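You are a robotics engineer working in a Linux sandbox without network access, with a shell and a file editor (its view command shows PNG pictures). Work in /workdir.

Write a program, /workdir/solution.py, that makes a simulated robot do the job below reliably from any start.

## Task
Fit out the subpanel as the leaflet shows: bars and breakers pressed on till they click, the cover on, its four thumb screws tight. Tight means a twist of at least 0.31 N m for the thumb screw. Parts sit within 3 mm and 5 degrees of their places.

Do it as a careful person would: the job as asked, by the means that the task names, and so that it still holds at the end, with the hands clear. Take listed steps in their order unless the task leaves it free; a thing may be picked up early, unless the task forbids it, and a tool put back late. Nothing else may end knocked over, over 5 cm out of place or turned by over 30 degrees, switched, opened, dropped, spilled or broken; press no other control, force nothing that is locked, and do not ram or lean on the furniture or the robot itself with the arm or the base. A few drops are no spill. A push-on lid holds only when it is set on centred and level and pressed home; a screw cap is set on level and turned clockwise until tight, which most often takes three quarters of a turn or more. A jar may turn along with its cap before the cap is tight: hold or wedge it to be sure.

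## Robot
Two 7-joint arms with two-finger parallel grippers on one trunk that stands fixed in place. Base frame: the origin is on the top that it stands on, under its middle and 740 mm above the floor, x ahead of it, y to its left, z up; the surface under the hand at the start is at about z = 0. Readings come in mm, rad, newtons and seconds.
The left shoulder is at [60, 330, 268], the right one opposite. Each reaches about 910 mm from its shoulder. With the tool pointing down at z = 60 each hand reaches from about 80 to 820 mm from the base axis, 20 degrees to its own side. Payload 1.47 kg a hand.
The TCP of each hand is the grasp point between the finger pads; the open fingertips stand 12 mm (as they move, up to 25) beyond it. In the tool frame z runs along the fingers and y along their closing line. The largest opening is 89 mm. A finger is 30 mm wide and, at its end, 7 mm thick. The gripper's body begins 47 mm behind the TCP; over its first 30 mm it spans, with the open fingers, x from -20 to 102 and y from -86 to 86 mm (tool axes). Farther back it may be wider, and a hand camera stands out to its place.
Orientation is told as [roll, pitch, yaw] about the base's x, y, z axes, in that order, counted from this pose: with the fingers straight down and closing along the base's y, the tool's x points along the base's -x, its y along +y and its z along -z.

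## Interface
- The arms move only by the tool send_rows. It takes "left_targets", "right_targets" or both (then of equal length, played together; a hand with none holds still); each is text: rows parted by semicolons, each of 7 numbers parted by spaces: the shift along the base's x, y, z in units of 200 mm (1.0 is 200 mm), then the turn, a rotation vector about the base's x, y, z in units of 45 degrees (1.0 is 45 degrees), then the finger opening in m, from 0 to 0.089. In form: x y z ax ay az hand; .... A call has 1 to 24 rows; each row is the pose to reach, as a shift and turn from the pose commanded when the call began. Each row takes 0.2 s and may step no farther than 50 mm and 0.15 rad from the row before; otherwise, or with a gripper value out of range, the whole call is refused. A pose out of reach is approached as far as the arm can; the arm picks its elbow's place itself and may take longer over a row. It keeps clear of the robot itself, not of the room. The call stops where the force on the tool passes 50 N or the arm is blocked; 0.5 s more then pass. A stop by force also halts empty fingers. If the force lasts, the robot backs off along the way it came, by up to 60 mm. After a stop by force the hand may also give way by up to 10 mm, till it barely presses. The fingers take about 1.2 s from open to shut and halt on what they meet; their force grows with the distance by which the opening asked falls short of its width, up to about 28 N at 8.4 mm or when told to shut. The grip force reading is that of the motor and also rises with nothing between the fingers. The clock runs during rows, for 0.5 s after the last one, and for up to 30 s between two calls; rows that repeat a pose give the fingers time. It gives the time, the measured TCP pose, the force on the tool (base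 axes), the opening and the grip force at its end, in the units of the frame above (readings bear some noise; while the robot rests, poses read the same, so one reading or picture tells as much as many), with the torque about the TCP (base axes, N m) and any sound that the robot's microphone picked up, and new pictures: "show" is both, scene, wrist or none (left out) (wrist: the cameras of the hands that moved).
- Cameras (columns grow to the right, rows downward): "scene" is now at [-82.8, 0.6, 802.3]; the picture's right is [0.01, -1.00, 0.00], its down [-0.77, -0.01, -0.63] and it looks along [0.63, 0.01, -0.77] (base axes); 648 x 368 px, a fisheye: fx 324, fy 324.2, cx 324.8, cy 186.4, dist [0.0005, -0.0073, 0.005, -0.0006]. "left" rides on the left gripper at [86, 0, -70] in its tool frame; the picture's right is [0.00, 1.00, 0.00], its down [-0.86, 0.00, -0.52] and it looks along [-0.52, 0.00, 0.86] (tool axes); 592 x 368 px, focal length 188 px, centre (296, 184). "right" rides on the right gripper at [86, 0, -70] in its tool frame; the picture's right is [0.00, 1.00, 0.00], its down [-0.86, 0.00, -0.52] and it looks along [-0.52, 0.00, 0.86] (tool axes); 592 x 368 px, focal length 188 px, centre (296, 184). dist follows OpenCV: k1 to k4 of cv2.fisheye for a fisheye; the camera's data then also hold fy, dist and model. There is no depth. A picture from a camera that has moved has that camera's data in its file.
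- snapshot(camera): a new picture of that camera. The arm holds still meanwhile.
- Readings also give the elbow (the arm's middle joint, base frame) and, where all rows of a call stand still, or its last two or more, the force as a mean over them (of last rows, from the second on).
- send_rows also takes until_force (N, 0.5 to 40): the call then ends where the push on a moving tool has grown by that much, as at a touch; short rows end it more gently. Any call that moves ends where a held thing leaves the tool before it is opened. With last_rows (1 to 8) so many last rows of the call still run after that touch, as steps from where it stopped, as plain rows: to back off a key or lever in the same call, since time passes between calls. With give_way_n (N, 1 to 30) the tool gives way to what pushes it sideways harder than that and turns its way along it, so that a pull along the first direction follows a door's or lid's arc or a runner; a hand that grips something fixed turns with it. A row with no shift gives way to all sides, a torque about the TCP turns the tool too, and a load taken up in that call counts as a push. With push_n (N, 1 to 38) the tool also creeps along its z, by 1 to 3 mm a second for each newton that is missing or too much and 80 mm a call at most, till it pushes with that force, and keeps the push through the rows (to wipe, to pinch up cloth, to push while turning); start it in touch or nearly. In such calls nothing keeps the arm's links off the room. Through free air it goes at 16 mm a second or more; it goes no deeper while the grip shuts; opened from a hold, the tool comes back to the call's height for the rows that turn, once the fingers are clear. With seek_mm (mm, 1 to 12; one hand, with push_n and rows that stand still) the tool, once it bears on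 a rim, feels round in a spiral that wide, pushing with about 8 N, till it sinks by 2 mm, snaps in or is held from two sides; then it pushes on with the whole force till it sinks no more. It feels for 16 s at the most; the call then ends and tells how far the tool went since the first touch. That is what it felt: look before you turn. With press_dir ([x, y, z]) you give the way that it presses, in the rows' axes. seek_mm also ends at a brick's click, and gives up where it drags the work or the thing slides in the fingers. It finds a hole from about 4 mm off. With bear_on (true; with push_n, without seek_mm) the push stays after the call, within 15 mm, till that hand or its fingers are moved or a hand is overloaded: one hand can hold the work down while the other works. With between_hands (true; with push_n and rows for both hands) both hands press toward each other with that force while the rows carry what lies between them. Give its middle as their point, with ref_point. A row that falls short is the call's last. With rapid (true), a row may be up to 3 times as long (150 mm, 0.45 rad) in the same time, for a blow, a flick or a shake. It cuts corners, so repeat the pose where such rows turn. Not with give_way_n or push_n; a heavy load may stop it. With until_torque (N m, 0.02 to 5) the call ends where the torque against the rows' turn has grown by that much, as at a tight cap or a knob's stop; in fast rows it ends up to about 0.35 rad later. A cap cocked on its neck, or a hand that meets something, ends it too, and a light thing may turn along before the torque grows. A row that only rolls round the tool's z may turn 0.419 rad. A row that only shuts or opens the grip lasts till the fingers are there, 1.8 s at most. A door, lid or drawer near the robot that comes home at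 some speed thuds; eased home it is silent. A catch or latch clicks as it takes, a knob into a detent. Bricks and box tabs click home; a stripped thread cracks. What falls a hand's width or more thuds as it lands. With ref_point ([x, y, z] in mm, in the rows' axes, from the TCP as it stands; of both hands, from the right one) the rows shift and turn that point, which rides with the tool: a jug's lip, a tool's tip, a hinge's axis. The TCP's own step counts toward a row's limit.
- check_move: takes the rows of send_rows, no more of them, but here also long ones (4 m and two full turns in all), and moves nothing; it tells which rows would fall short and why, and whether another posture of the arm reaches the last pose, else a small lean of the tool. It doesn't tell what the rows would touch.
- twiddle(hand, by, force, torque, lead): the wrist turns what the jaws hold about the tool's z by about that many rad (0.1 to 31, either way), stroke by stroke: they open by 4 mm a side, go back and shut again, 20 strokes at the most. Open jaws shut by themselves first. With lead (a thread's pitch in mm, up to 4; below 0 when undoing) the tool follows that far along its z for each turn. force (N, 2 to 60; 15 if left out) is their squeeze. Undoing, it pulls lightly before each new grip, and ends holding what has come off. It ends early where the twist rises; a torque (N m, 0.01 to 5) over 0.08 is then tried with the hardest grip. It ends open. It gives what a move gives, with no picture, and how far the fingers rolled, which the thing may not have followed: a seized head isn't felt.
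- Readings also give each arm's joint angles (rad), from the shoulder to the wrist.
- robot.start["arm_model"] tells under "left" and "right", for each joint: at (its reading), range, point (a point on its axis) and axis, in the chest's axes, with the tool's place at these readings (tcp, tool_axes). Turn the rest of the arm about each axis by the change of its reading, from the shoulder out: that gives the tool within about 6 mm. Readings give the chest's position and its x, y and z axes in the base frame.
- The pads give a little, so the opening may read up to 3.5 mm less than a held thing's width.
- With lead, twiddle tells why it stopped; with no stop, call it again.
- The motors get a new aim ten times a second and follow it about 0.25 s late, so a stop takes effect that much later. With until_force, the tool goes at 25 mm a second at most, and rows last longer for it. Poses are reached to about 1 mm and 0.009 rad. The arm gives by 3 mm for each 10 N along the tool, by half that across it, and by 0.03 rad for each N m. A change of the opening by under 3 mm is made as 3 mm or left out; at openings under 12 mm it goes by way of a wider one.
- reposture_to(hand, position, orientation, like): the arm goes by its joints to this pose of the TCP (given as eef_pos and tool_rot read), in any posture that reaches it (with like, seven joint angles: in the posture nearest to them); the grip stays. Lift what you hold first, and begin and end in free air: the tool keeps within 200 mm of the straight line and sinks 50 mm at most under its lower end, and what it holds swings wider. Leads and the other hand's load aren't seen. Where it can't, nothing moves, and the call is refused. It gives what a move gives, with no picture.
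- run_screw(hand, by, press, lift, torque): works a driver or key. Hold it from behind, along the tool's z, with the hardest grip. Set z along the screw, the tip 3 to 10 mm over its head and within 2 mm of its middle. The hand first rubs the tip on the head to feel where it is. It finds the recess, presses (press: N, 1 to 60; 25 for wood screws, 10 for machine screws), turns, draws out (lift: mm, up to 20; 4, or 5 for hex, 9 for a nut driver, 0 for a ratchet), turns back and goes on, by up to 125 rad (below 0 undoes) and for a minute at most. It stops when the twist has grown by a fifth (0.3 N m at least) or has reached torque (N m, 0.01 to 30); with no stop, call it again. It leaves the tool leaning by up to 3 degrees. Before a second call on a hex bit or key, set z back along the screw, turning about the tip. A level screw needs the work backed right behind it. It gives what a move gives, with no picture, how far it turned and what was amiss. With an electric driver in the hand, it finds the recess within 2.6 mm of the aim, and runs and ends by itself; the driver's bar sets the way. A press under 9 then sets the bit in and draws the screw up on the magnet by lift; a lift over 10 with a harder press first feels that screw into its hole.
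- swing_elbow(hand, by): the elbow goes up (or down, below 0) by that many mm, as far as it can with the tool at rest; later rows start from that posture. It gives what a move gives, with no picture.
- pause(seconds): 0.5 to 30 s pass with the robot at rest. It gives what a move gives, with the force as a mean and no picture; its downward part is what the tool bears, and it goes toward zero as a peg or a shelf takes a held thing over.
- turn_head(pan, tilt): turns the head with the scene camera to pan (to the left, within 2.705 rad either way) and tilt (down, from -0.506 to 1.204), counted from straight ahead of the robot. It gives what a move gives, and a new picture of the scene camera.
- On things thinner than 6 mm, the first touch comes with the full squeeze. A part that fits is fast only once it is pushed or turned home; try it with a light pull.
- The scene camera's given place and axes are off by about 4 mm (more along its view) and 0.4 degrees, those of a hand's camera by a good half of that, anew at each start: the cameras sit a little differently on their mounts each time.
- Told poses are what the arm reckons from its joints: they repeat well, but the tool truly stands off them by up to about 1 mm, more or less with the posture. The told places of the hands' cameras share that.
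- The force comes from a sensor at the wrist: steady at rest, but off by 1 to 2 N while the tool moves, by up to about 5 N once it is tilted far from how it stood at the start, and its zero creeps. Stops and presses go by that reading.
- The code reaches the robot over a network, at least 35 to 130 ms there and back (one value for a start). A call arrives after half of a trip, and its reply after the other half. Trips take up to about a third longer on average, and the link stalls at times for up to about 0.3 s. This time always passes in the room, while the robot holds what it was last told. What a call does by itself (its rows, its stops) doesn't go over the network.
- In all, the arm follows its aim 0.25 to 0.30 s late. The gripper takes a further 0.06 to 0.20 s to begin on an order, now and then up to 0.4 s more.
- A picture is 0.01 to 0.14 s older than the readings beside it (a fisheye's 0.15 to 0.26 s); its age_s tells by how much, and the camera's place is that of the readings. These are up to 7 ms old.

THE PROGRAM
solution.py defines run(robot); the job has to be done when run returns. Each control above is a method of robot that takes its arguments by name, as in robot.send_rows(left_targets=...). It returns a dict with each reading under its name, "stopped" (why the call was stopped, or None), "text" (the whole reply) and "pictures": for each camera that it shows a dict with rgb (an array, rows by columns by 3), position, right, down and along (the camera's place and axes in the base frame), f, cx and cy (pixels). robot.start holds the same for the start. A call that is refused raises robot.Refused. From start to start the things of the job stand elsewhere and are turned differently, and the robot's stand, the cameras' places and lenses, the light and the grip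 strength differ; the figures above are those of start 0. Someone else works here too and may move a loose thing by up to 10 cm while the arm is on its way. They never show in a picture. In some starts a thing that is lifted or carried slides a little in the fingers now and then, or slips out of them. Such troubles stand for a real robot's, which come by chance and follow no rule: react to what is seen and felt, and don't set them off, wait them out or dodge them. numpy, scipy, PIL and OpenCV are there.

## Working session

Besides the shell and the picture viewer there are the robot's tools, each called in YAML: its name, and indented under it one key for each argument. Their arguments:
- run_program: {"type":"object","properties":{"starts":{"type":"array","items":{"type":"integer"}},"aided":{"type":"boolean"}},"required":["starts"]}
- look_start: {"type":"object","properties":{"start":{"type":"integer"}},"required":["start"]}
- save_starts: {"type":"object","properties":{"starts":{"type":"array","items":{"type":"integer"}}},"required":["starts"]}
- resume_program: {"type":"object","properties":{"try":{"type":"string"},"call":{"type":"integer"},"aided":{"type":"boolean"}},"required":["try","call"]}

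Start 0 reads:
clock: 0.0
left_eef_pos: [330.3, 209.5, 354.7]
left_tool_rot: [0.0, 0.0, 0.0]
left_ft_force: [0.0, 0.0, 0.0]
left_torque: [0.0, 0.0, 0.0]
left_opening: 88.7
left_gripper_force: 0.0
left_joint angles: [1.044, -0.691, -0.41, 2.213, -0.257, 1.576, -2.424]
left_elbow: [2.8, 469.9, 524.9]
right_eef_pos: [496.7, -98.9, 248.0]
right_tool_rot: [-0.002, -0.002, -0.003]
right_ft_force: [0.0, 0.0, 0.0]
right_torque: [0.0, 0.0, 0.0]
right_opening: 88.7
right_gripper_force: 0.1
right_joint angles: [0.11, 0.073, 0.389, 1.904, -0.031, 1.169, -2.628]
right_elbow: [127.0, -303.1, 556.9]
chest position: [0.1, 0.0, 268.1]
chest axes: [[1.0, 0.0, 0.0], [0.0, 1.0, 0.0], [0.0, 0.0, 1.0]]
head pan, tilt: [0.009, 0.883]
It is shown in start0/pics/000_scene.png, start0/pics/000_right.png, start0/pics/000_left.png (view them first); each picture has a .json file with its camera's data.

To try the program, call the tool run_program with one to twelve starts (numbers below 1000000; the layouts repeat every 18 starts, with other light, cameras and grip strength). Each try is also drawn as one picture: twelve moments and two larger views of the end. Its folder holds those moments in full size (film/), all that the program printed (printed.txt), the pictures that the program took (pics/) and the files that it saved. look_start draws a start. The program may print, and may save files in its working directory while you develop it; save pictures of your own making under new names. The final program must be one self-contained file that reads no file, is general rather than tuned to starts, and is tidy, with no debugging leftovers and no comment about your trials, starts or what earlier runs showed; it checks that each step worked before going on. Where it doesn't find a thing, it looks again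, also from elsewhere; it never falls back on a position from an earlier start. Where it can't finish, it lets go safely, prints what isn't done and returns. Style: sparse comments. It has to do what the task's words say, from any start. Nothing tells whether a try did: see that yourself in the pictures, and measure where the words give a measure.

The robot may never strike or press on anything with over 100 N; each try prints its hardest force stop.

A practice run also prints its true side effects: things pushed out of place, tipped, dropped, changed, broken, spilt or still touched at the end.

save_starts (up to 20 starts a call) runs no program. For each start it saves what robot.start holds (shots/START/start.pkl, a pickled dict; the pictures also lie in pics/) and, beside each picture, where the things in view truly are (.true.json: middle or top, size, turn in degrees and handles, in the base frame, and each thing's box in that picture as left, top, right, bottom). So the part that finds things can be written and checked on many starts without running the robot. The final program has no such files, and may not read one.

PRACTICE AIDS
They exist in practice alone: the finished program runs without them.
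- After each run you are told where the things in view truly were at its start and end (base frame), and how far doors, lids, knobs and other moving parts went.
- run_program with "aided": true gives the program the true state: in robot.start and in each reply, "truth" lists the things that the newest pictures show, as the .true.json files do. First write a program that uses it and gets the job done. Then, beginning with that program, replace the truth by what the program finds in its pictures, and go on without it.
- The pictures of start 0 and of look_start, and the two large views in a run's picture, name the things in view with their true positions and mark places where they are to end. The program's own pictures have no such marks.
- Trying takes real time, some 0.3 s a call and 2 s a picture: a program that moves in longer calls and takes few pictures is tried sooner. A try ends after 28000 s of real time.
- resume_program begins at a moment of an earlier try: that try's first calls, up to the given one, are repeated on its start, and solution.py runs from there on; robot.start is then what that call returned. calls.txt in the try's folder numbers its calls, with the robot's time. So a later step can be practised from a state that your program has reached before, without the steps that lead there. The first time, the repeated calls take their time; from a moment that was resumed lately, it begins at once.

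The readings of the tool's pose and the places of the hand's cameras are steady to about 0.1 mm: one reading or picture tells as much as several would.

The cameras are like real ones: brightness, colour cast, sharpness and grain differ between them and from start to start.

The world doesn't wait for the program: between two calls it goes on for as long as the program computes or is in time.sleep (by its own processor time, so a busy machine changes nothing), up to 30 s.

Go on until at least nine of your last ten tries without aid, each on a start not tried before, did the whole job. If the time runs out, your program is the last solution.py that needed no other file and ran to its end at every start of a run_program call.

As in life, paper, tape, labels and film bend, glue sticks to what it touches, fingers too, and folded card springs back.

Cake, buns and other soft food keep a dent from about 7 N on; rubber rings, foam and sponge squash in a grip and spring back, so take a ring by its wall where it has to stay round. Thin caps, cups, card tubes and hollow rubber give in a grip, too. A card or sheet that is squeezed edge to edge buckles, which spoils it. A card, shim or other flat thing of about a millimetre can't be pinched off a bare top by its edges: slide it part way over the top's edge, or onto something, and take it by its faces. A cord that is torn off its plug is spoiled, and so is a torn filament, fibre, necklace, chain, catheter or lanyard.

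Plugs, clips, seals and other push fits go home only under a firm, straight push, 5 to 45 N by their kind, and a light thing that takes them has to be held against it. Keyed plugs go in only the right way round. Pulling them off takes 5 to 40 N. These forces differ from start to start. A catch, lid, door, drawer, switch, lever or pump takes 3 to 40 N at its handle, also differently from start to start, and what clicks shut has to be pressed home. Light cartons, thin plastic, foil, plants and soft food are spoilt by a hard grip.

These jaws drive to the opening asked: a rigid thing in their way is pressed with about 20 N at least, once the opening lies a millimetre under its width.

```bash
cd /workdir; ls -laR . | head -60; cat start0/pics/*.json; nproc; free -g; python3 -c "import cv2,scipy,numpy,sys;print(cv2.__version__,scipy.__version__,numpy.__version__,sys.version)"
```

```text
.:
total 16
drwxr-xr-x  4 agent agent 4096 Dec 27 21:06 .
drwxr-xr-x 22 root  root  4096 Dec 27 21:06 ..
drwxr-xr-x  2 agent agent 4096 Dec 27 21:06 pics
drwxr-xr-x  3 agent agent 4096 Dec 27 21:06 start0

./pics:
total 8
drwxr-xr-x 2 agent agent 4096 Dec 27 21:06 .
drwxr-xr-x 4 agent agent 4096 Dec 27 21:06 ..

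./start0:
total 12
drwxr-xr-x 3 agent agent 4096 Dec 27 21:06 .
drwxr-xr-x 4 agent agent 4096 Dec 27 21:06 ..
drwxr-xr-x 2 agent agent 4096 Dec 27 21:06 pics

./start0/pics:
total 1092
drwxr-xr-x 2 agent agent   4096 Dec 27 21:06 .
drwxr-xr-x 3 agent agent   4096 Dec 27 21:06 ..
-rw-r--r-- 1 agent agent    192 Jan  1  1970 000_left.json
-rw-r--r-- 1 agent agent 375514 Jan  1  1970 000_left.png
-rw-r--r-- 1 agent agent    193 Jan  1  1970 000_right.json
-rw-r--r-- 1 agent agent 372476 Jan  1  1970 000_right.png
-rw-r--r-- 1 agent agent    264 Jan  1  1970 000_scene.json
-rw-r--r-- 1 agent agent 344542 Jan  1  1970 000_scene.png
{"position": [244.8, 209.6, 425.5], "right": [0.0008, 1.0, 0.0018], "down": [0.8559, -0.0016, 0.5172], "along": [0.5172, 0.0012, -0.8559], "f": 188.2, "cx": 296.0, "cy": 184.0, "age_s": 0.023}{"position": [410.4, -98.9, 318.2], "right": [0.0033, 1.0, 0.0006], "down": [0.8546, -0.0031, 0.5193], "along": [0.5193, -0.0011, -0.8546], "f": 188.2, "cx": 296.0, "cy": 184.0, "age_s": 0.046}{"position": [-82.8, 0.6, 802.3], "right": [0.0084, -1.0, 0.0], "down": [-0.7729, -0.0065, -0.6345], "along": [0.6345, 0.0054, -0.7729], "f": 324.0, "cx": 324.8, "cy": 186.4, "fy": 324.2, "dist": [0.0005, -0.0073, 0.005, -0.0006], "model": "fisheye", "age_s": 0.2}2
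               total        used        free      shared  buff/cache   available
Mem:               3           0           3           0           0           3
Swap:              0           0           0
4.12.0 1.16.1 2.3.5 3.13.15 (main, Aug  5 2026, 12:25:43) [GCC 15.3.0]
```

View /workdir/start0/pics/000_scene.png

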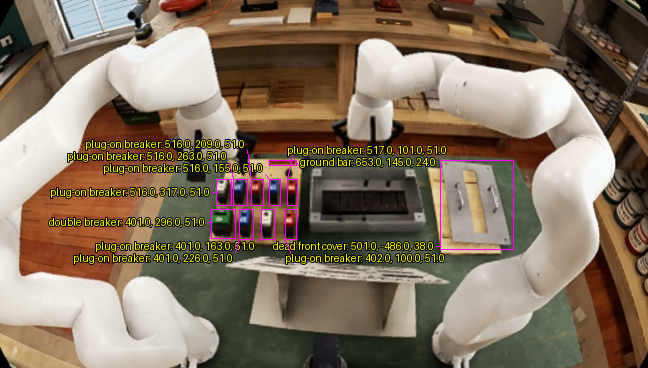

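View /workdir/start0/pics/000_right.png

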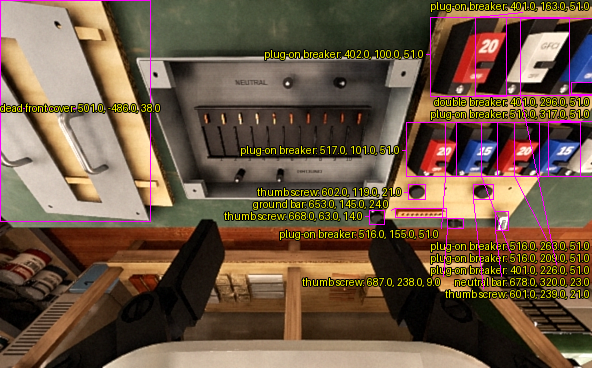

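View /workdir/start0/pics/000_left.png

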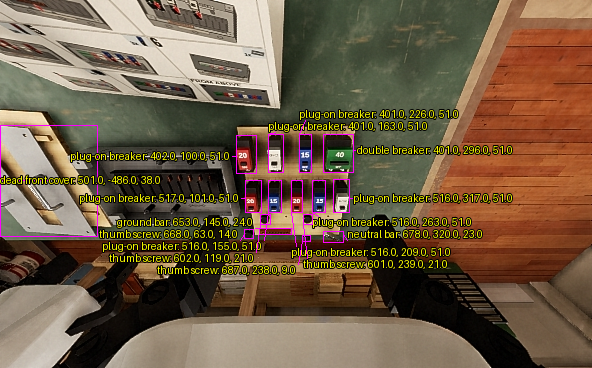

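save_starts:
  starts: [0,1,2,3,4,5,6,7,8,9,10,11,12,13,14,15,16,17]

```text
shots/0: start.pkl, pics/000_scene.true.json, pics/000_right.true.json, pics/000_left.true.json
shots/1: start.pkl, pics/000_scene.true.json, pics/000_right.true.json, pics/000_left.true.json
shots/2: start.pkl, pics/000_scene.true.json, pics/000_right.true.json, pics/000_left.true.json
shots/3: start.pkl, pics/000_scene.true.json, pics/000_right.true.json, pics/000_left.true.json
shots/4: start.pkl, pics/000_scene.true.json, pics/000_right.true.json, pics/000_left.true.json
shots/5: start.pkl, pics/000_scene.true.json, pics/000_right.true.json, pics/000_left.true.json
shots/6: start.pkl, pics/000_scene.true.json, pics/000_right.true.json, pics/000_left.true.json
shots/7: start.pkl, pics/000_scene.true.json, pics/000_right.true.json, pics/000_left.true.json
shots/8: start.pkl, pics/000_scene.true.json, pics/000_right.true.json, pics/000_left.true.json
shots/9: start.pkl, pics/000_scene.true.json, pics/000_right.true.json, pics/000_left.true.json
shots/10: start.pkl, pics/000_scene.true.json, pics/000_right.true.json, pics/000_left.true.json
shots/11: start.pkl, pics/000_scene.true.json, pics/000_right.true.json, pics/000_left.true.json
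shots/12: start.pkl, pics/000_scene.true.json, pics/000_right.true.json, pics/000_left.true.json
shots/13: start.pkl, pics/000_scene.true.json, pics/000_right.true.json, pics/000_left.true.json
shots/14: start.pkl, pics/000_scene.true.json, pics/000_right.true.json, pics/000_left.true.json
shots/15: start.pkl, pics/000_scene.true.json, pics/000_right.true.json, pics/000_left.true.json
shots/16: start.pkl, pics/000_scene.true.json, pics/000_right.true.json, pics/000_left.true.json
shots/17: start.pkl, pics/000_scene.true.json, pics/000_right.true.json, pics/000_left.true.json
```

look_start:
  start: 1

```text
clock: 0.0
left_eef_pos: [385.6, 255.9, 354.8]
left_tool_rot: [0.0, 0.0, 0.0]
left_ft_force: [0.0, 0.0, 0.0]
left_torque: [0.0, 0.0, 0.0]
left_opening: 88.8
left_gripper_force: 0.0
left_joint angles: [1.038, -0.613, -0.571, 2.121, -0.316, 1.555, -2.581]
left_elbow: [17.1, 457.9, 533.1]
right_eef_pos: [451.3, -101.7, 270.0]
right_tool_rot: [0.0, 0.0, 0.0]
right_ft_force: [0.0, 0.0, 0.0]
right_torque: [0.0, 0.0, 0.0]
right_opening: 88.8
right_gripper_force: 0.1
right_joint angles: [0.529, -0.08, 0.0, 2.007, 0.0, 1.213, -2.615]
right_elbow: [84.9, -315.1, 564.1]
chest position: [-0.1, 0.4, 268.1]
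chest axes: [[1.0, 0.0, 0.0], [0.0, 1.0, 0.0], [0.0, 0.0, 1.0]]
head pan, tilt: [-0.119, 0.773]
pictures: runs/002_start1/pics/000_scene.png, runs/002_start1/pics/000_right.png, runs/002_start1/pics/000_left.png
```

```bash
cd /workdir; ls shots/0 shots/0/pics; for c in scene right left; do cat shots/0/pics/000_$c.true.json; echo; done; python3 -c "
import pickle
d=pickle.load(open('shots/0/start.pkl','rb'))
for k,v in d.items():
    if k=='pictures':
        for c,p in v.items():
            print(c,{a:(b.shape if hasattr(b,'shape') and b.size>20 else b) for a,b in p.items()})
    else: print(k,repr(v))
"
```

```text
shots/0:
pics
start.pkl

shots/0/pics:
000_left.json
000_left.png
000_left.true.json
000_right.json
000_right.png
000_right.true.json
000_scene.json
000_scene.png
000_scene.true.json
{"time_s": 0.0, "things": [{"name": "dead front cover", "centre": [501.0, -486.0, 38.0], "size": [330.0, 200.0, 40.0], "yaw": -6.0, "tilt": 0, "foot_top_z": [18.0, 58.0], "handles": [[494.0, -548.0, 51.0], [508.0, -424.0, 51.0]], "box": [440, 160, 513, 249]}, {"name": "double breaker", "centre": [401.0, 296.0, 51.0], "size": [50.0, 74.0, 65.0], "yaw": 90.0, "tilt": 0, "foot_top_z": [18.0, 83.0], "box": [211, 209, 235, 238]}, {"name": "plug-on breaker", "centre": [517.0, 101.0, 51.0], "size": [25.0, 74.0, 65.0], "yaw": 90.0, "tilt": 0, "foot_top_z": [18.0, 83.0], "box": [287, 179, 297, 205]}, {"name": "plug-on breaker", "centre": [516.0, 317.0, 51.0], "size": [25.0, 74.0, 65.0], "yaw": 90.0, "tilt": 0, "foot_top_z": [18.0, 83.0], "box": [216, 179, 231, 205]}, {"name": "plug-on breaker", "centre": [402.0, 100.0, 51.0], "size": [25.0, 74.0, 65.0], "yaw": 90.0, "tilt": 0, "foot_top_z": [18.0, 83.0], "box": [285, 209, 296, 239]}, {"name": "plug-on breaker", "centre": [516.0, 155.0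, 51.0], "size": [25.0, 74.0, 65.0], "yaw": 90.0, "tilt": 0, "foot_top_z": [18.0, 83.0], "box": [269, 179, 280, 205]}, {"name": "plug-on breaker", "centre": [401.0, 163.0, 51.0], "size": [25.0, 74.0, 65.0], "yaw": 90.0, "tilt": 0, "foot_top_z": [18.0, 83.0], "box": [261, 209, 274, 239]}, {"name": "plug-on breaker", "centre": [516.0, 263.0, 51.0], "size": [25.0, 74.0, 65.0], "yaw": 90.0, "tilt": 0, "foot_top_z": [18.0, 83.0], "box": [233, 179, 247, 205]}, {"name": "plug-on breaker", "centre": [516.0, 209.0, 51.0], "size": [25.0, 74.0, 65.0], "yaw": 90.0, "tilt": 0, "foot_top_z": [18.0, 83.0], "box": [251, 179, 263, 205]}, {"name": "plug-on breaker", "centre": [401.0, 226.0, 51.0], "size": [25.0, 74.0, 65.0], "yaw": 90.0, "tilt": 0, "foot_top_z": [18.0, 83.0], "box": [239, 209, 253, 239]}, {"name": "neutral bar", "centre": [678.0, 320.0, 23.0], "size": [92.0, 12.0, 12.0], "yaw": 43.0, "tilt": 27, "foot_top_z": [0.0, 46.0]}, {"name": "ground bar", "centre": [653.0, 145.0, 24.0], "size": [92.0, 12.0, 12.0], "yaw": 90.0, "tilt": 0, "foot_top_z": [18.0, 30.0], "box": [269, 160, 296, 165]}, {"name": "thumb screw", "centre": [602.0, 119.0, 21.0], "size": [25.0, 25.0, 28.0], "yaw": 90.0, "tilt": 0, "foot_top_z": [7.0, 36.0]}, {"name": "thumb screw", "centre": [668.0, 63.0, 14.0], "size": [25.0, 25.0, 28.0], "yaw": -50.0, "tilt": 0, "foot_top_z": [0.0, 29.0]}, {"name": "thumb screw", "centre": [601.0, 239.0, 21.0], "size": [25.0, 25.0, 28.0], "yaw": 90.0, "tilt": 0, "foot_top_z": [7.0, 36.0]}, {"name": "thumb screw", "centre": [687.0, 238.0, 9.0], "size": [25.0, 25.0, 28.0], "yaw": 52.0, "tilt": 56, "foot_top_z": [-13.0, 32.0]}]}
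{"time_s": 0.0, "things": [{"name": "dead front cover", "centre": [501.0, -486.0, 38.0], "size": [330.0, 200.0, 40.0], "yaw": -6.0, "tilt": 0, "foot_top_z": [18.0, 58.0], "handles": [[494.0, -548.0, 51.0], [508.0, -424.0, 51.0]], "box": [0, 0, 150, 221]}, {"name": "double breaker", "centre": [401.0, 296.0, 51.0], "size": [50.0, 74.0, 65.0], "yaw": 90.0, "tilt": 0, "foot_top_z": [18.0, 83.0], "box": [571, 82, 592, 94]}, {"name": "plug-on breaker", "centre": [517.0, 101.0, 51.0], "size": [25.0, 74.0, 65.0], "yaw": 90.0, "tilt": 0, "foot_top_z": [18.0, 83.0], "box": [406, 122, 456, 176]}, {"name": "plug-on breaker", "centre": [516.0, 317.0, 51.0], "size": [25.0, 74.0, 65.0], "yaw": 90.0, "tilt": 0, "foot_top_z": [18.0, 83.0], "box": [548, 121, 592, 176]}, {"name": "plug-on breaker", "centre": [402.0, 100.0, 51.0], "size": [25.0, 74.0, 65.0], "yaw": 90.0, "tilt": 0, "foot_top_z": [18.0, 83.0], "box": [430, 17, 506, 96]}, {"name": "plug-on breaker", "centre": [516.0, 155.0, 51.0], "size": [25.0, 74.0, 65.0], "yaw": 90.0, "tilt": 0, "foot_top_z": [18.0, 83.0], "box": [445, 122, 497, 176]}, {"name": "plug-on breaker", "centre": [401.0, 163.0, 51.0], "size": [25.0, 74.0, 65.0], "yaw": 90.0, "tilt": 0, "foot_top_z": [18.0, 83.0], "box": [475, 17, 569, 95]}, {"name": "plug-on breaker", "centre": [516.0, 263.0, 51.0], "size": [25.0, 74.0, 65.0], "yaw": 90.0, "tilt": 0, "foot_top_z": [18.0, 83.0], "box": [514, 122, 580, 176]}, {"name": "plug-on breaker", "centre": [516.0, 209.0, 51.0], "size": [25.0, 74.0, 65.0], "yaw": 90.0, "tilt": 0, "foot_top_z": [18.0, 83.0], "box": [481, 122, 539, 176]}, {"name": "plug-on breaker", "centre": [401.0, 226.0, 51.0], "size": [25.0, 74.0, 65.0], "yaw": 90.0, "tilt": 0, "foot_top_z": [18.0, 83.0], "box": [520, 18, 592, 95]}, {"name": "neutral bar",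 "centre": [678.0, 320.0, 23.0], "size": [92.0, 12.0, 12.0], "yaw": 43.0, "tilt": 27, "foot_top_z": [0.0, 46.0], "box": [495, 211, 508, 230]}, {"name": "ground bar", "centre": [653.0, 145.0, 24.0], "size": [92.0, 12.0, 12.0], "yaw": 90.0, "tilt": 0, "foot_top_z": [18.0, 30.0], "box": [395, 208, 446, 217]}, {"name": "thumb screw", "centre": [602.0, 119.0, 21.0], "size": [25.0, 25.0, 28.0], "yaw": 90.0, "tilt": 0, "foot_top_z": [7.0, 36.0], "box": [408, 184, 425, 199]}, {"name": "thumb screw", "centre": [668.0, 63.0, 14.0], "size": [25.0, 25.0, 28.0], "yaw": -50.0, "tilt": 0, "foot_top_z": [0.0, 29.0], "box": [369, 210, 384, 224]}, {"name": "thumb screw", "centre": [601.0, 239.0, 21.0], "size": [25.0, 25.0, 28.0], "yaw": 90.0, "tilt": 0, "foot_top_z": [7.0, 36.0], "box": [473, 184, 493, 199]}, {"name": "thumb screw", "centre": [687.0, 238.0, 9.0], "size": [25.0, 25.0, 28.0], "yaw": 52.0, "tilt": 56, "foot_top_z": [-13.0, 32.0], "box": [447, 218, 463, 228]}]}
{"time_s": 0.0, "things": [{"name": "dead front cover", "centre": [501.0, -486.0, 38.0], "size": [330.0, 200.0, 40.0], "yaw": -6.0, "tilt": 0, "foot_top_z": [18.0, 58.0], "handles": [[494.0, -548.0, 51.0], [508.0, -424.0, 51.0]], "box": [0, 125, 97, 236]}, {"name": "double breaker", "centre": [401.0, 296.0, 51.0], "size": [50.0, 74.0, 65.0], "yaw": 90.0, "tilt": 0, "foot_top_z": [18.0, 83.0], "box": [323, 134, 353, 172]}, {"name": "plug-on breaker", "centre": [517.0, 101.0, 51.0], "size": [25.0, 74.0, 65.0], "yaw": 90.0, "tilt": 0, "foot_top_z": [18.0, 83.0], "box": [245, 180, 261, 212]}, {"name": "plug-on breaker", "centre": [516.0, 317.0, 51.0], "size": [25.0, 74.0, 65.0], "yaw": 90.0, "tilt": 0, "foot_top_z": [18.0, 83.0], "box": [333, 179, 349, 212]}, {"name": "plug-on breaker", "centre": [402.0, 100.0, 51.0], "size":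 [25.0, 74.0, 65.0], "yaw": 90.0, "tilt": 0, "foot_top_z": [18.0, 83.0], "box": [236, 135, 256, 173]}, {"name": "plug-on breaker", "centre": [516.0, 155.0, 51.0], "size": [25.0, 74.0, 65.0], "yaw": 90.0, "tilt": 0, "foot_top_z": [18.0, 83.0], "box": [268, 180, 281, 212]}, {"name": "plug-on breaker", "centre": [401.0, 163.0, 51.0], "size": [25.0, 74.0, 65.0], "yaw": 90.0, "tilt": 0, "foot_top_z": [18.0, 83.0], "box": [268, 134, 283, 172]}, {"name": "plug-on breaker", "centre": [516.0, 263.0, 51.0], "size": [25.0, 74.0, 65.0], "yaw": 90.0, "tilt": 0, "foot_top_z": [18.0, 83.0], "box": [312, 180, 325, 212]}, {"name": "plug-on breaker", "centre": [516.0, 209.0, 51.0], "size": [25.0, 74.0, 65.0], "yaw": 90.0, "tilt": 0, "foot_top_z": [18.0, 83.0], "box": [291, 180, 302, 212]}, {"name": "plug-on breaker", "centre": [401.0, 226.0, 51.0], "size": [25.0, 74.0, 65.0], "yaw": 90.0, "tilt": 0, "foot_top_z": [18.0, 83.0], "box": [299, 134, 311, 172]}, {"name": "neutral bar", "centre": [678.0, 320.0, 23.0], "size": [92.0, 12.0, 12.0], "yaw": 43.0, "tilt": 27, "foot_top_z": [0.0, 46.0], "box": [323, 231, 343, 242]}, {"name": "ground bar", "centre": [653.0, 145.0, 24.0], "size": [92.0, 12.0, 12.0], "yaw": 90.0, "tilt": 0, "foot_top_z": [18.0, 30.0], "box": [259, 228, 291, 234]}, {"name": "thumb screw", "centre": [602.0, 119.0, 21.0], "size": [25.0, 25.0, 28.0], "yaw": 90.0, "tilt": 0, "foot_top_z": [7.0, 36.0], "box": [260, 214, 270, 224]}, {"name": "thumb screw", "centre": [668.0, 63.0, 14.0], "size": [25.0, 25.0, 28.0], "yaw": -50.0, "tilt": 0, "foot_top_z": [0.0, 29.0], "box": [244, 229, 253, 238]}, {"name": "thumb screw", "centre": [601.0, 239.0, 21.0], "size": [25.0, 25.0, 28.0], "yaw": 90.0, "tilt": 0, "foot_top_z": [7.0, 36.0], "box": [303, 214, 312, 224]}, {"name": "thumb screw",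 "centre": [687.0, 238.0, 9.0], "size": [25.0, 25.0, 28.0], "yaw": 52.0, "tilt": 56, "foot_top_z": [-13.0, 32.0], "box": [302, 235, 310, 241]}]}
stopped None
text 'clock: 0.0\nleft_eef_pos: [330.3, 209.5, 354.7]\nleft_tool_rot: [0.0, 0.0, 0.0]\nleft_ft_force: [0.0, 0.0, 0.0]\nleft_torque: [0.0, 0.0, 0.0]\nleft_opening: 88.7\nleft_gripper_force: 0.0\nleft_joint angles: [1.044, -0.691, -0.41, 2.213, -0.257, 1.576, -2.424]\nleft_elbow: [2.8, 469.9, 524.9]\nright_eef_pos: [496.7, -98.9, 248.0]\nright_tool_rot: [-0.002, -0.002, -0.003]\nright_ft_force: [0.0, 0.0, 0.0]\nright_torque: [0.0, 0.0, 0.0]\nright_opening: 88.7\nright_gripper_force: 0.1\nright_joint angles: [0.11, 0.073, 0.389, 1.904, -0.031, 1.169, -2.628]\nright_elbow: [127.0, -303.1, 556.9]\nchest position: [0.1, 0.0, 268.1]\nchest axes: [[1.0, 0.0, 0.0], [0.0, 1.0, 0.0], [0.0, 0.0, 1.0]]\nhead pan, tilt: [0.009, 0.883]'
clock 0.0
left_eef_pos [330.3, 209.5, 354.7]
left_tool_rot [0.0, 0.0, 0.0]
left_ft_force [0.0, 0.0, 0.0]
left_torque [0.0, 0.0, 0.0]
left_opening 88.7
left_gripper_force 0.0
left_joint angles [1.044, -0.691, -0.41, 2.213, -0.257, 1.576, -2.424]
left_elbow [2.8, 469.9, 524.9]
right_eef_pos [496.7, -98.9, 248.0]
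right_tool_rot [-0.002, -0.002, -0.003]
right_ft_force [0.0, 0.0, 0.0]
right_torque [0.0, 0.0, 0.0]
right_opening 88.7
right_gripper_force 0.1
right_joint angles [0.11, 0.073, 0.389, 1.904, -0.031, 1.169, -2.628]
right_elbow [127.0, -303.1, 556.9]
chest position [0.1, 0.0, 268.1]
chest axes [[1.0, 0.0, 0.0], [0.0, 1.0, 0.0], [0.0, 0.0, 1.0]]
head pan, tilt [0.009, 0.883]
scene {'position': array([-8.280e+01,  6.000e-01,  8.023e+02]), 'right': array([ 0.0084, -1.    ,  0.    ]), 'down': array([-0.7729, -0.0065, -0.6345]), 'along': array([ 0.6345,  0.0054, -0.7729]), 'f': 324.0, 'cx': 324.8, 'cy': 186.4, 'fy': 324.2, 'dist': array([ 0.0005, -0.0073,  0.005 , -0.0006]), 'model': 'fisheye', 'age_s': 0.2, 'rgb': (368, 648, 3)}
right {'position': array([410.4, -98.9, 318.2]), 'right': array([3.3e-03, 1.0e+00, 6.0e-04]), 'down': array([ 0.8546, -0.0031,  0.5193]), 'along': array([ 0.5193, -0.0011, -0.8546]), 'f': 188.2, 'cx': 296.0, 'cy': 184.0, 'age_s': 0.046, 'rgb': (368, 592, 3)}
left {'position': array([244.8, 209.6, 425.5]), 'right': array([8.0e-04, 1.0e+00, 1.8e-03]), 'down': array([ 0.8559, -0.0016,  0.5172]), 'along': array([ 0.5172,  0.0012, -0.8559]), 'f': 188.2, 'cx': 296.0, 'cy': 184.0, 'age_s': 0.023, 'rgb': (368, 592, 3)}
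arm_model {'left': {'at': [1.04318, -0.69045, -0.41033, 2.21308, -0.25674, 1.57673, -2.42374], 'range': [[-3.05433, 3.05433], [-2.02458, 2.05949], [-3.05433, 3.05433], [-0.05236, 3.15905], [-3.05433, 3.05433], [-1.65806, 3.10669], [-3.05433, 3.05433]], 'point': [[60.0, 330.0, 0.0], [60.0, 330.0, 0.0], [-34.0, 491.2, 225.9], [2.8, 469.7, 256.6], [273.4, 259.5, 333.5], [273.4, 259.5, 333.5], [330.6, 209.5, 236.5]], 'axis': [[0.0, 0.0, -1.0], [0.864, 0.5034, 0.0], [0.3207, -0.5503, -0.7709], [0.6375, 0.7273, -0.2541], [-0.753, 0.658, -0.0059], [0.658, 0.753, -0.0001], [0.0002, 0.0, 1.0]], 'slides': [False, False, False, False, False, False, False], 'tcp': [330.5, 209.5, 86.7], 'tool_axes': [[-1.0, 0.0004, 0.0002], [0.0004, 1.0, 0.0], [-0.0002, 0.0, -1.0]]}, 'right': {'at': [0.10943, 0.07243, 0.38991, 1.90381, -0.03211, 1.16937, -2.62759], 'range': [[-3.05433, 3.05433], [-2.02458, 2.05949], [-3.05433, 3.05433], [-0.05236, 3.15905], [-3.05433, 3.05433], [-1.65806, 3.10669], [-3.05433, 3.05433]], 'point': [[60.0, -330.0, 0.0], [60.0, -330.0, 0.0], [81.1, -327.7, 292.3], [127.0, -302.6, 288.8], [429.8, -135.8, 226.8], [429.8, -135.8, 226.8], [496.3, -98.8, 129.9]], 'axis': [[0.0, 0.0, 1.0], [-0.1092, 0.994, 0.0], [0.072, 0.0079, 0.9974], [-0.4778, 0.878, 0.0275], [0.8039, 0.4497, -0.3893], [-0.4889, 0.8723, -0.002], [0.0023, -0.0011, -1.0]], 'slides': [False, False, False, False, False, False, False], 'tcp': [496.7, -98.9, -19.9], 'tool_axes': [[-1.0, 0.0031, -0.0023], [0.0031, 1.0, -0.0011], [0.0023, -0.0011, -1.0]]}}
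```

View /workdir/runs/002_start1/pics/000_scene.png

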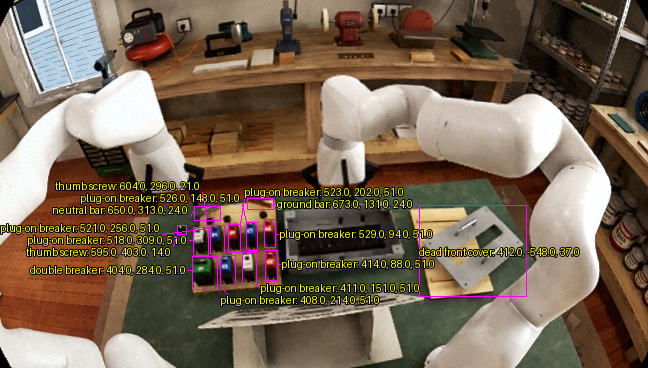

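```bash
cd /workdir; mkdir -p v dev; cat > dev/a.py <<'E'
import pickle,json,numpy as np,cv2
for s in range(18):
    d=pickle.load(open(f'shots/{s}/start.pkl','rb'))
    T={}
    for c in('scene','right','left'):
        for t in json.load(open(f'shots/{s}/pics/000_{c}.true.json'))['things']:
            T[(t['name'],tuple(t['centre']))]=t
    print('==',s,d['left_eef_pos'],d['right_eef_pos'],d['head pan, tilt'],d['chest position'],d['pictures']['scene']['position'],d['pictures']['left']['f'],d['pictures']['right']['f'])
    for k in sorted(T):
        t=T[k]
        if 'plug' in t['name']: continue
        print('  ',t['name'],t['centre'],t['yaw'],t['tilt'],t['foot_top_z'])
    print('   br',[(tuple(int(x) for x in T[k]['centre'][:2]),T[k]['yaw'],T[k]['tilt']) for k in sorted(T) if 'plug' in k[0]])
for c in('scene','right','left'):
    ims=[pickle.load(open(f'shots/{s}/start.pkl','rb'))['pictures'][c]['rgb'] for s in range(18)]
    for j in range(2):
        M=np.vstack([np.hstack(ims[j*9+i*3:j*9+i*3+3]) for i in range(3)])
        cv2.imwrite(f'v/all_{c}{j}.png',M[...,::-1])
E
python3 dev/a.py
```

```text
== 0 [330.3, 209.5, 354.7] [496.7, -98.9, 248.0] [0.009, 0.883] [0.1, 0.0, 268.1] [-8.280e+01  6.000e-01  8.023e+02] 188.2 188.2
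   dead front cover [501.0, -486.0, 38.0] -6.0 0 [18.0, 58.0]
   double breaker [401.0, 296.0, 51.0] 90.0 0 [18.0, 83.0]
   ground bar [653.0, 145.0, 24.0] 90.0 0 [18.0, 30.0]
   neutral bar [678.0, 320.0, 23.0] 43.0 27 [0.0, 46.0]
   thumb screw [601.0, 239.0, 21.0] 90.0 0 [7.0, 36.0]
   thumb screw [602.0, 119.0, 21.0] 90.0 0 [7.0, 36.0]
   thumb screw [668.0, 63.0, 14.0] -50.0 0 [0.0, 29.0]
   thumb screw [687.0, 238.0, 9.0] 52.0 56 [-13.0, 32.0]
   br [((401, 163), 90.0, 0), ((401, 226), 90.0, 0), ((402, 100), 90.0, 0), ((516, 155), 90.0, 0), ((516, 209), 90.0, 0), ((516, 263), 90.0, 0), ((516, 317), 90.0, 0), ((517, 101), 90.0, 0)]
== 1 [385.6, 255.9, 354.8] [451.3, -101.7, 270.0] [-0.119, 0.773] [-0.1, 0.4, 268.1] [-77.8  -9.8 811.2] 188.2 188.2
   dead front cover [412.0, -548.0, 37.0] -66.0 6 [-2.0, 77.0]
   double breaker [404.0, 284.0, 51.0] 93.0 0 [18.0, 83.0]
   ground bar [673.0, 131.0, 24.0] 63.0 0 [18.0, 30.0]
   neutral bar [650.0, 313.0, 24.0] -70.0 0 [18.0, 30.0]
   thumb screw [595.0, 403.0, 14.0] -77.0 180 [0.0, 29.0]
   thumb screw [604.0, 296.0, 21.0] 93.0 0 [7.0, 36.0]
   thumb screw [607.0, 236.0, 21.0] 93.0 0 [7.0, 36.0]
   thumb screw [613.0, 116.0, 21.0] 93.0 0 [7.0, 36.0]
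   br [((408, 214), 93.0, 0), ((411, 151), 93.0, 0), ((414, 88), 93.0, 0), ((518, 309), 93.0, 0), ((521, 256), 93.0, 0), ((523, 202), 93.0, 0), ((526, 148), 93.0, 0), ((529, 94), 93.0, 0)]
== 2 [396.5, 238.8, 315.3] [453.6, -92.4, 273.1] [-0.065, 0.773] [-0.2, -0.1, 268.0] [-77.4  -5.4 811.2] 188.2 188.2
   dead front cover [465.0, -549.0, 38.0] -137.0 0 [18.0, 58.0]
   double breaker [403.0, 281.0, 51.0] 97.0 0 [18.0, 83.0]
   ground bar [695.0, 91.0, 20.0] -33.0 32 [-4.0, 44.0]
   neutral bar [700.0, 361.0, 6.0] 122.0 90 [0.0, 12.0]
   thumb screw [601.0, 307.0, 21.0] 97.0 0 [7.0, 36.0]
   thumb screw [608.0, 247.0, 21.0] 97.0 0 [7.0, 36.0]
   thumb screw [623.0, 128.0, 21.0] 97.0 0 [7.0, 36.0]
   thumb screw [632.0, 29.0, 14.0] 176.0 180 [0.0, 29.0]
   br [((411, 212), 97.0, 0), ((419, 149), 97.0, 0), ((426, 87), 97.0, 0), ((515, 315), 97.0, 0), ((521, 261), 97.0, 0), ((528, 208), 97.0, 0), ((534, 154), 97.0, 0), ((540, 100), 97.0, 0)]
== 3 [392.7, 317.4, 300.2] [459.1, -60.3, 256.7] [-0.241, 0.625] [-0.1, -0.0, 268.1] [-74.  -21.2 823.9] 188.2 188.2
   dead front cover [483.0, -446.0, 38.0] 32.0 0 [18.0, 58.0]
   double breaker [406.0, 381.0, 51.0] 92.0 0 [18.0, 83.0]
   ground bar [673.0, 198.0, 24.0] 127.0 0 [18.0, 30.0]
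   neutral bar [676.0, 424.0, 24.0] -105.0 0 [18.0, 30.0]
   thumb screw [595.0, 447.0, 14.0] 113.0 0 [0.0, 29.0]
   thumb screw [608.0, 330.0, 21.0] 92.0 0 [7.0, 36.0]
   thumb screw [610.0, 270.0, 21.0] 92.0 0 [7.0, 36.0]
   thumb screw [612.0, 210.0, 21.0] 92.0 0 [7.0, 36.0]
   br [((409, 311), 92.0, 0), ((411, 248), 92.0, 0), ((413, 185), 92.0, 0), ((521, 405), 92.0, 0), ((522, 351), 92.0, 0), ((524, 297), 92.0, 0), ((526, 243), 92.0, 0), ((528, 189), 92.0, 0)]
== 4 [465.4, 440.7, 315.7] [462.3, -24.5, 251.0] [-0.401, 0.916] [0.1, 0.2, 268.0] [-90.6 -29.5 799.9] 188.2 188.2
   dead front cover [465.0, -386.0, 38.0] -175.0 0 [18.0, 58.0]
   double breaker [403.0, 393.0, 51.0] 90.0 0 [18.0, 83.0]
   ground bar [655.0, 241.0, 24.0] 90.0 0 [18.0, 30.0]
   neutral bar [654.0, 430.0, 24.0] -102.0 0 [18.0, 30.0]
   thumb screw [598.0, 159.0, 12.0] 180.0 90 [-5.0, 30.0]
   thumb screw [603.0, 275.0, 21.0] 90.0 0 [7.0, 36.0]
   thumb screw [603.0, 395.0, 21.0] 90.0 0 [7.0, 36.0]
   thumb screw [689.0, 313.0, 14.0] -11.0 0 [0.0, 29.0]
   br [((403, 197), 90.0, 0), ((403, 260), 90.0, 0), ((403, 323), 90.0, 0), ((518, 197), 90.0, 0), ((518, 251), 90.0, 0), ((518, 305), 90.0, 0), ((518, 359), 90.0, 0), ((518, 413), 90.0, 0)]
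== 5 [378.8, 265.6, 354.3] [530.8, -95.3, 267.5] [-0.098, 1.0] [0.1, -0.0, 268.1] [-89.5  -6.8 793. ] 188.2 188.2
   dead front cover [509.0, -512.0, 38.0] 118.0 0 [18.0, 58.0]
   double breaker [403.0, 293.0, 51.0] 90.0 0 [18.0, 83.0]
   ground bar [674.0, 161.0, 24.0] -57.0 0 [18.0, 30.0]
   neutral bar [655.0, 269.0, 24.0] 90.0 0 [18.0, 30.0]
   thumb screw [600.0, 62.0, 12.0] -1.0 90 [-2.0, 27.0]
   thumb screw [603.0, 115.0, 21.0] 90.0 0 [7.0, 36.0]
   thumb screw [603.0, 235.0, 21.0] 90.0 0 [7.0, 36.0]
   thumb screw [603.0, 391.0, 14.0] -54.0 180 [0.0, 29.0]
   br [((403, 97), 90.0, 0), ((403, 160), 90.0, 0), ((403, 223), 90.0, 0), ((518, 97), 90.0, 0), ((518, 151), 90.0, 0), ((518, 205), 90.0, 0), ((518, 259), 90.0, 0), ((518, 313), 90.0, 0)]
== 6 [385.5, 255.5, 295.7] [382.9, -78.7, 347.3] [-0.328, 0.941] [0.1, 0.2, 268.0] [-90.  -23.8 798. ] 188.2 188.2
   dead front cover [442.0, -540.0, 33.0] 93.0 5 [-2.0, 69.0]
   double breaker [371.0, 288.0, 51.0] 99.0 0 [18.0, 83.0]
   ground bar [645.0, 179.0, 24.0] 99.0 0 [18.0, 30.0]
   neutral bar [624.0, 305.0, 24.0] 99.0 0 [18.0, 30.0]
   thumb screw [568.0, 323.0, 21.0] 99.0 0 [7.0, 36.0]
   thumb screw [578.0, 263.0, 21.0] 99.0 0 [7.0, 36.0]
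   thumb screw [588.0, 204.0, 21.0] 99.0 0 [7.0, 36.0]
   thumb screw [598.0, 145.0, 21.0] 99.0 0 [7.0, 36.0]
   br [((383, 219), 99.0, 0), ((393, 157), 99.0, 0), ((404, 95), 99.0, 0), ((482, 326), 99.0, 0), ((490, 273), 99.0, 0), ((499, 220), 99.0, 0), ((508, 167), 99.0, 0), ((517, 113), 99.0, 0)]
== 7 [349.9, 302.8, 339.5] [549.3, -329.7, 215.7] [-0.227, 0.897] [-0.2, -0.2, 268.0] [-85.5 -17.2 801.3] 188.2 188.2
   dead front cover [385.0, -485.0, 38.0] -154.0 3 [11.0, 65.0]
   double breaker [362.0, 344.0, 51.0] 99.0 0 [18.0, 83.0]
   ground bar [634.0, 232.0, 24.0] 99.0 0 [18.0, 30.0]
   neutral bar [636.0, 339.0, 24.0] -97.0 0 [18.0, 30.0]
   thumb screw [559.0, 376.0, 21.0] 99.0 0 [7.0, 36.0]
   thumb screw [568.0, 317.0, 21.0] 99.0 0 [7.0, 36.0]
   thumb screw [577.0, 258.0, 21.0] 99.0 0 [7.0, 36.0]
   thumb screw [689.0, 119.0, 14.0] 166.0 0 [0.0, 29.0]
   br [((372, 274), 99.0, 0), ((382, 212), 99.0, 0), ((392, 150), 99.0, 0), ((472, 381), 99.0, 0), ((481, 328), 99.0, 0), ((489, 274), 99.0, 0), ((497, 221), 99.0, 0), ((505, 168), 99.0, 0)]
== 8 [400.2, 233.0, 273.5] [437.5, -150.3, 297.8] [-0.316, 0.639] [-0.1, -0.3, 267.9] [-76.2 -27.4 822.6] 188.2 188.2
   dead front cover [440.0, -460.0, 38.0] 7.0 0 [18.0, 58.0]
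   double breaker [365.0, 290.0, 51.0] 90.0 0 [18.0, 83.0]
   ground bar [618.0, 138.0, 24.0] 90.0 0 [18.0, 30.0]
   neutral bar [617.0, 266.0, 24.0] 90.0 0 [18.0, 30.0]
   thumb screw [565.0, 292.0, 21.0] 90.0 0 [7.0, 36.0]
   thumb screw [566.0, 112.0, 21.0] 90.0 0 [7.0, 36.0]
   thumb screw [566.0, 172.0, 21.0] 90.0 0 [7.0, 36.0]
   thumb screw [566.0, 232.0, 21.0] 90.0 0 [7.0, 36.0]
   br [((366, 94), 90.0, 0), ((366, 157), 90.0, 0), ((366, 220), 90.0, 0), ((480, 310), 90.0, 0), ((481, 94), 90.0, 0), ((481, 148), 90.0, 0), ((481, 202), 90.0, 0), ((481, 256), 90.0, 0)]
== 9 [404.1, 296.6, 314.8] [386.2, -64.5, 340.8] [-0.375, 0.944] [0.1, 0.1, 268.1] [-91.4 -27.  797.8] 188.2 188.2
   dead front cover [523.0, -439.0, 38.0] 17.0 0 [18.0, 58.0]
   double breaker [403.0, 393.0, 51.0] 90.0 0 [18.0, 83.0]
   ground bar [655.0, 241.0, 24.0] 90.0 0 [18.0, 30.0]
   neutral bar [655.0, 369.0, 24.0] 90.0 0 [18.0, 30.0]
   thumb screw [603.0, 215.0, 21.0] 90.0 0 [7.0, 36.0]
   thumb screw [603.0, 275.0, 21.0] 90.0 0 [7.0, 36.0]
   thumb screw [603.0, 395.0, 21.0] 90.0 0 [7.0, 36.0]
   thumb screw [674.0, 495.0, 14.0] -76.0 180 [0.0, 29.0]
   br [((403, 197), 90.0, 0), ((403, 260), 90.0, 0), ((403, 323), 90.0, 0), ((518, 197), 90.0, 0), ((518, 251), 90.0, 0), ((518, 305), 90.0, 0), ((518, 359), 90.0, 0), ((518, 413), 90.0, 0)]
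== 10 [478.3, 319.2, 253.7] [384.5, -75.5, 310.4] [-0.133, 0.836] [0.1, -0.0, 268.1] [-81.  -10.5 806.1] 188.2 188.2
   dead front cover [546.0, -510.0, 34.0] 103.0 3 [9.0, 59.0]
   double breaker [403.0, 293.0, 51.0] 90.0 0 [18.0, 83.0]
   ground bar [688.0, 118.0, 6.0] -92.0 0 [0.0, 12.0]
   neutral bar [655.0, 269.0, 24.0] 90.0 0 [18.0, 30.0]
   thumb screw [601.0, 374.0, 14.0] -165.0 180 [0.0, 29.0]
   thumb screw [603.0, 175.0, 21.0] 90.0 0 [7.0, 36.0]
   thumb screw [603.0, 235.0, 21.0] 90.0 0 [7.0, 36.0]
   thumb screw [603.0, 295.0, 21.0] 90.0 0 [7.0, 36.0]
   br [((403, 97), 90.0, 0), ((403, 160), 90.0, 0), ((403, 223), 90.0, 0), ((518, 97), 90.0, 0), ((518, 151), 90.0, 0), ((518, 205), 90.0, 0), ((518, 259), 90.0, 0), ((518, 313), 90.0, 0)]
== 11 [351.4, 300.5, 352.7] [390.6, -29.9, 284.2] [-0.302, 0.878] [0.1, -0.1, 268.1] [-85.9 -23.1 802.8] 188.2 188.2
   dead front cover [424.0, -394.0, 38.0] -171.0 0 [18.0, 58.0]
   double breaker [403.0, 393.0, 51.0] 90.0 0 [18.0, 83.0]
   ground bar [655.0, 241.0, 24.0] 90.0 0 [18.0, 30.0]
   neutral bar [655.0, 369.0, 24.0] 90.0 0 [18.0, 30.0]
   thumb screw [587.0, 446.0, 9.0] 108.0 56 [-11.0, 29.0]
   thumb screw [603.0, 396.0, 21.0] -20.0 0 [7.0, 36.0]
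   thumb screw [617.0, 143.0, 14.0] 165.0 180 [0.0, 29.0]
   thumb screw [690.0, 418.0, 14.0] -5.0 0 [0.0, 29.0]
   br [((403, 197), 90.0, 0), ((403, 260), 90.0, 0), ((403, 323), 90.0, 0), ((518, 197), 90.0, 0), ((518, 251), 90.0, 0), ((518, 305), 90.0, 0), ((518, 359), 90.0, 0), ((518, 413), 90.0, 0)]
== 12 [252.5, 681.2, 245.7] [549.8, -329.9, 216.1] [0.021, 0.731] [0.0, 0.0, 267.8] [-75.4   1.8 814.6] 188.2 188.2
   dead front cover [518.0, -424.0, 37.0] -61.0 6 [-2.0, 76.0]
   double breaker [394.0, 384.0, 51.0] 90.0 0 [18.0, 83.0]
   ground bar [650.0, 161.0, 22.0] 81.0 20 [0.0, 43.0]
   neutral bar [658.0, 388.0, 24.0] 86.0 0 [18.0, 30.0]
   thumb screw [567.0, 502.0, 12.0] 138.0 90 [-2.0, 27.0]
   thumb screw [594.0, 206.0, 21.0] 90.0 0 [7.0, 36.0]
   thumb screw [594.0, 266.0, 21.0] 90.0 0 [7.0, 36.0]
   thumb screw [594.0, 326.0, 21.0] 90.0 0 [7.0, 36.0]
   br [((394, 188), 90.0, 0), ((394, 251), 90.0, 0), ((394, 314), 90.0, 0), ((509, 188), 90.0, 0), ((509, 242), 90.0, 0), ((509, 296), 90.0, 0), ((509, 350), 90.0, 0), ((509, 404), 90.0, 0)]
== 13 [346.9, 538.9, 354.9] [389.2, 41.6, 275.6] [-0.236, 0.651] [0.0, 0.0, 268.1] [-74.7 -20.5 821.5] 188.2 188.2
   dead front cover [534.0, -291.0, 38.0] 42.0 0 [18.0, 58.0]
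   double breaker [375.0, 486.0, 51.0] 100.0 0 [18.0, 83.0]
   ground bar [665.0, 319.0, 24.0] 99.0 0 [18.0, 30.0]
   neutral bar [622.0, 491.0, 24.0] -97.0 0 [18.0, 30.0]
   thumb screw [572.0, 523.0, 21.0] 100.0 0 [7.0, 36.0]
   thumb screw [582.0, 464.0, 21.0] 100.0 0 [7.0, 36.0]
   thumb screw [593.0, 405.0, 21.0] 100.0 0 [7.0, 36.0]
   thumb screw [603.0, 346.0, 21.0] 100.0 0 [7.0, 36.0]
   br [((388, 417), 100.0, 0), ((399, 355), 100.0, 0), ((410, 293), 100.0, 0), ((485, 526), 100.0, 0), ((494, 472), 100.0, 0), ((504, 419), 100.0, 0), ((513, 366), 100.0, 0), ((523, 313), 100.0, 0)]
== 14 [379.9, 262.7, 346.4] [512.1, -78.2, 278.1] [-0.18, 0.6] [-0.0, -0.1, 268.1] [-72.1 -16.1 826.1] 188.2 188.2
   dead front cover [429.0, -469.0, 38.0] 17.0 0 [18.0, 58.0]
   double breaker [403.0, 343.0, 51.0] 90.0 0 [18.0, 83.0]
   ground bar [642.0, 265.0, 24.0] -82.0 0 [18.0, 30.0]
   neutral bar [709.0, 373.0, 6.0] -95.0 90 [0.0, 12.0]
   thumb screw [599.0, 396.0, 14.0] -161.0 0 [0.0, 29.0]
   thumb screw [603.0, 165.0, 21.0] 90.0 0 [7.0, 36.0]
   thumb screw [603.0, 225.0, 21.0] 90.0 0 [7.0, 36.0]
   thumb screw [603.0, 285.0, 21.0] 90.0 0 [7.0, 36.0]
   br [((403, 147), 90.0, 0), ((403, 210), 90.0, 0), ((403, 273), 90.0, 0), ((518, 147), 90.0, 0), ((518, 201), 90.0, 0), ((518, 255), 90.0, 0), ((518, 309), 90.0, 0), ((518, 363), 90.0, 0)]
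== 15 [464.6, 285.3, 287.9] [443.0, -134.3, 290.9] [-0.524, 1.201] [-0.1, 0.2, 268.0] [-111.2  -28.2  781. ] 188.2 188.2
   dead front cover [472.0, -466.0, 38.0] -174.0 0 [18.0, 58.0]
   double breaker [390.0, 285.0, 51.0] 89.0 0 [18.0, 83.0]
   ground bar [654.0, 78.0, 24.0] 52.0 0 [18.0, 30.0]
   neutral bar [650.0, 330.0, 21.0] -91.0 19 [0.0, 41.0]
   thumb screw [452.0, 345.0, 14.0] 0.0 0 [0.0, 29.0]
   thumb screw [588.0, 223.0, 21.0] 89.0 0 [7.0, 36.0]
   thumb screw [590.0, 283.0, 21.0] 89.0 0 [7.0, 36.0]
   thumb screw [592.0, 375.0, 12.0] -2.0 90 [-5.0, 30.0]
   br [((385, 89), 89.0, 0), ((387, 152), 89.0, 0), ((388, 215), 89.0, 0), ((500, 87), 89.0, 0), ((502, 141), 89.0, 0), ((503, 195), 89.0, 0), ((504, 249), 89.0, 0), ((505, 303), 89.0, 0)]
== 16 [397.5, 236.6, 337.7] [381.7, -87.7, 321.3] [-0.339, 1.096] [-0.1, -0.1, 267.9] [-99.6 -21.2 787.3] 188.2 188.2
   dead front cover [501.0, -557.0, 37.0] -108.0 6 [-2.0, 75.0]
   double breaker [424.0, 292.0, 51.0] 87.0 0 [18.0, 83.0]
   ground bar [652.0, 60.0, 23.0] -95.0 22 [0.0, 45.0]
   neutral bar [704.0, 185.0, 6.0] 93.0 90 [0.0, 12.0]
   thumb screw [615.0, 104.0, 21.0] 87.0 0 [7.0, 36.0]
   thumb screw [618.0, 164.0, 21.0] 87.0 0 [7.0, 36.0]
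   thumb screw [621.0, 224.0, 21.0] 87.0 0 [7.0, 36.0]
   thumb screw [624.0, 372.0, 12.0] -15.0 90 [-5.0, 30.0]
   br [((414, 96), 87.0, 0), ((418, 159), 87.0, 0), ((421, 222), 87.0, 0), ((529, 91), 87.0, 0), ((532, 144), 87.0, 0), ((535, 198), 87.0, 0), ((537, 252), 87.0, 0), ((540, 306), 87.0, 0)]
== 17 [390.7, 248.1, 311.1] [389.9, -33.6, 297.7] [-0.532, 0.836] [-0.1, -0.2, 268.1] [-91.3 -40.5 806. ] 188.2 188.2
   dead front cover [396.0, -487.0, 38.0] 36.0 6 [-2.0, 77.0]
   double breaker [402.0, 344.0, 51.0] 88.0 0 [18.0, 83.0]
   ground bar [649.0, 185.0, 24.0] 88.0 0 [18.0, 30.0]
   neutral bar [684.0, 349.0, 20.0] 55.0 27 [0.0, 41.0]
   thumb screw [597.0, 160.0, 21.0] 88.0 0 [7.0, 36.0]
   thumb screw [598.0, 220.0, 21.0] 88.0 0 [7.0, 36.0]
   thumb screw [600.0, 280.0, 21.0] 88.0 0 [7.0, 36.0]
   thumb screw [613.0, 441.0, 14.0] -101.0 180 [0.0, 29.0]
   br [((396, 148), 88.0, 0), ((398, 211), 88.0, 0), ((400, 274), 88.0, 0), ((511, 145), 88.0, 0), ((513, 199), 88.0, 0), ((514, 253), 88.0, 0), ((516, 307), 88.0, 0), ((517, 361), 88.0, 0)]
```

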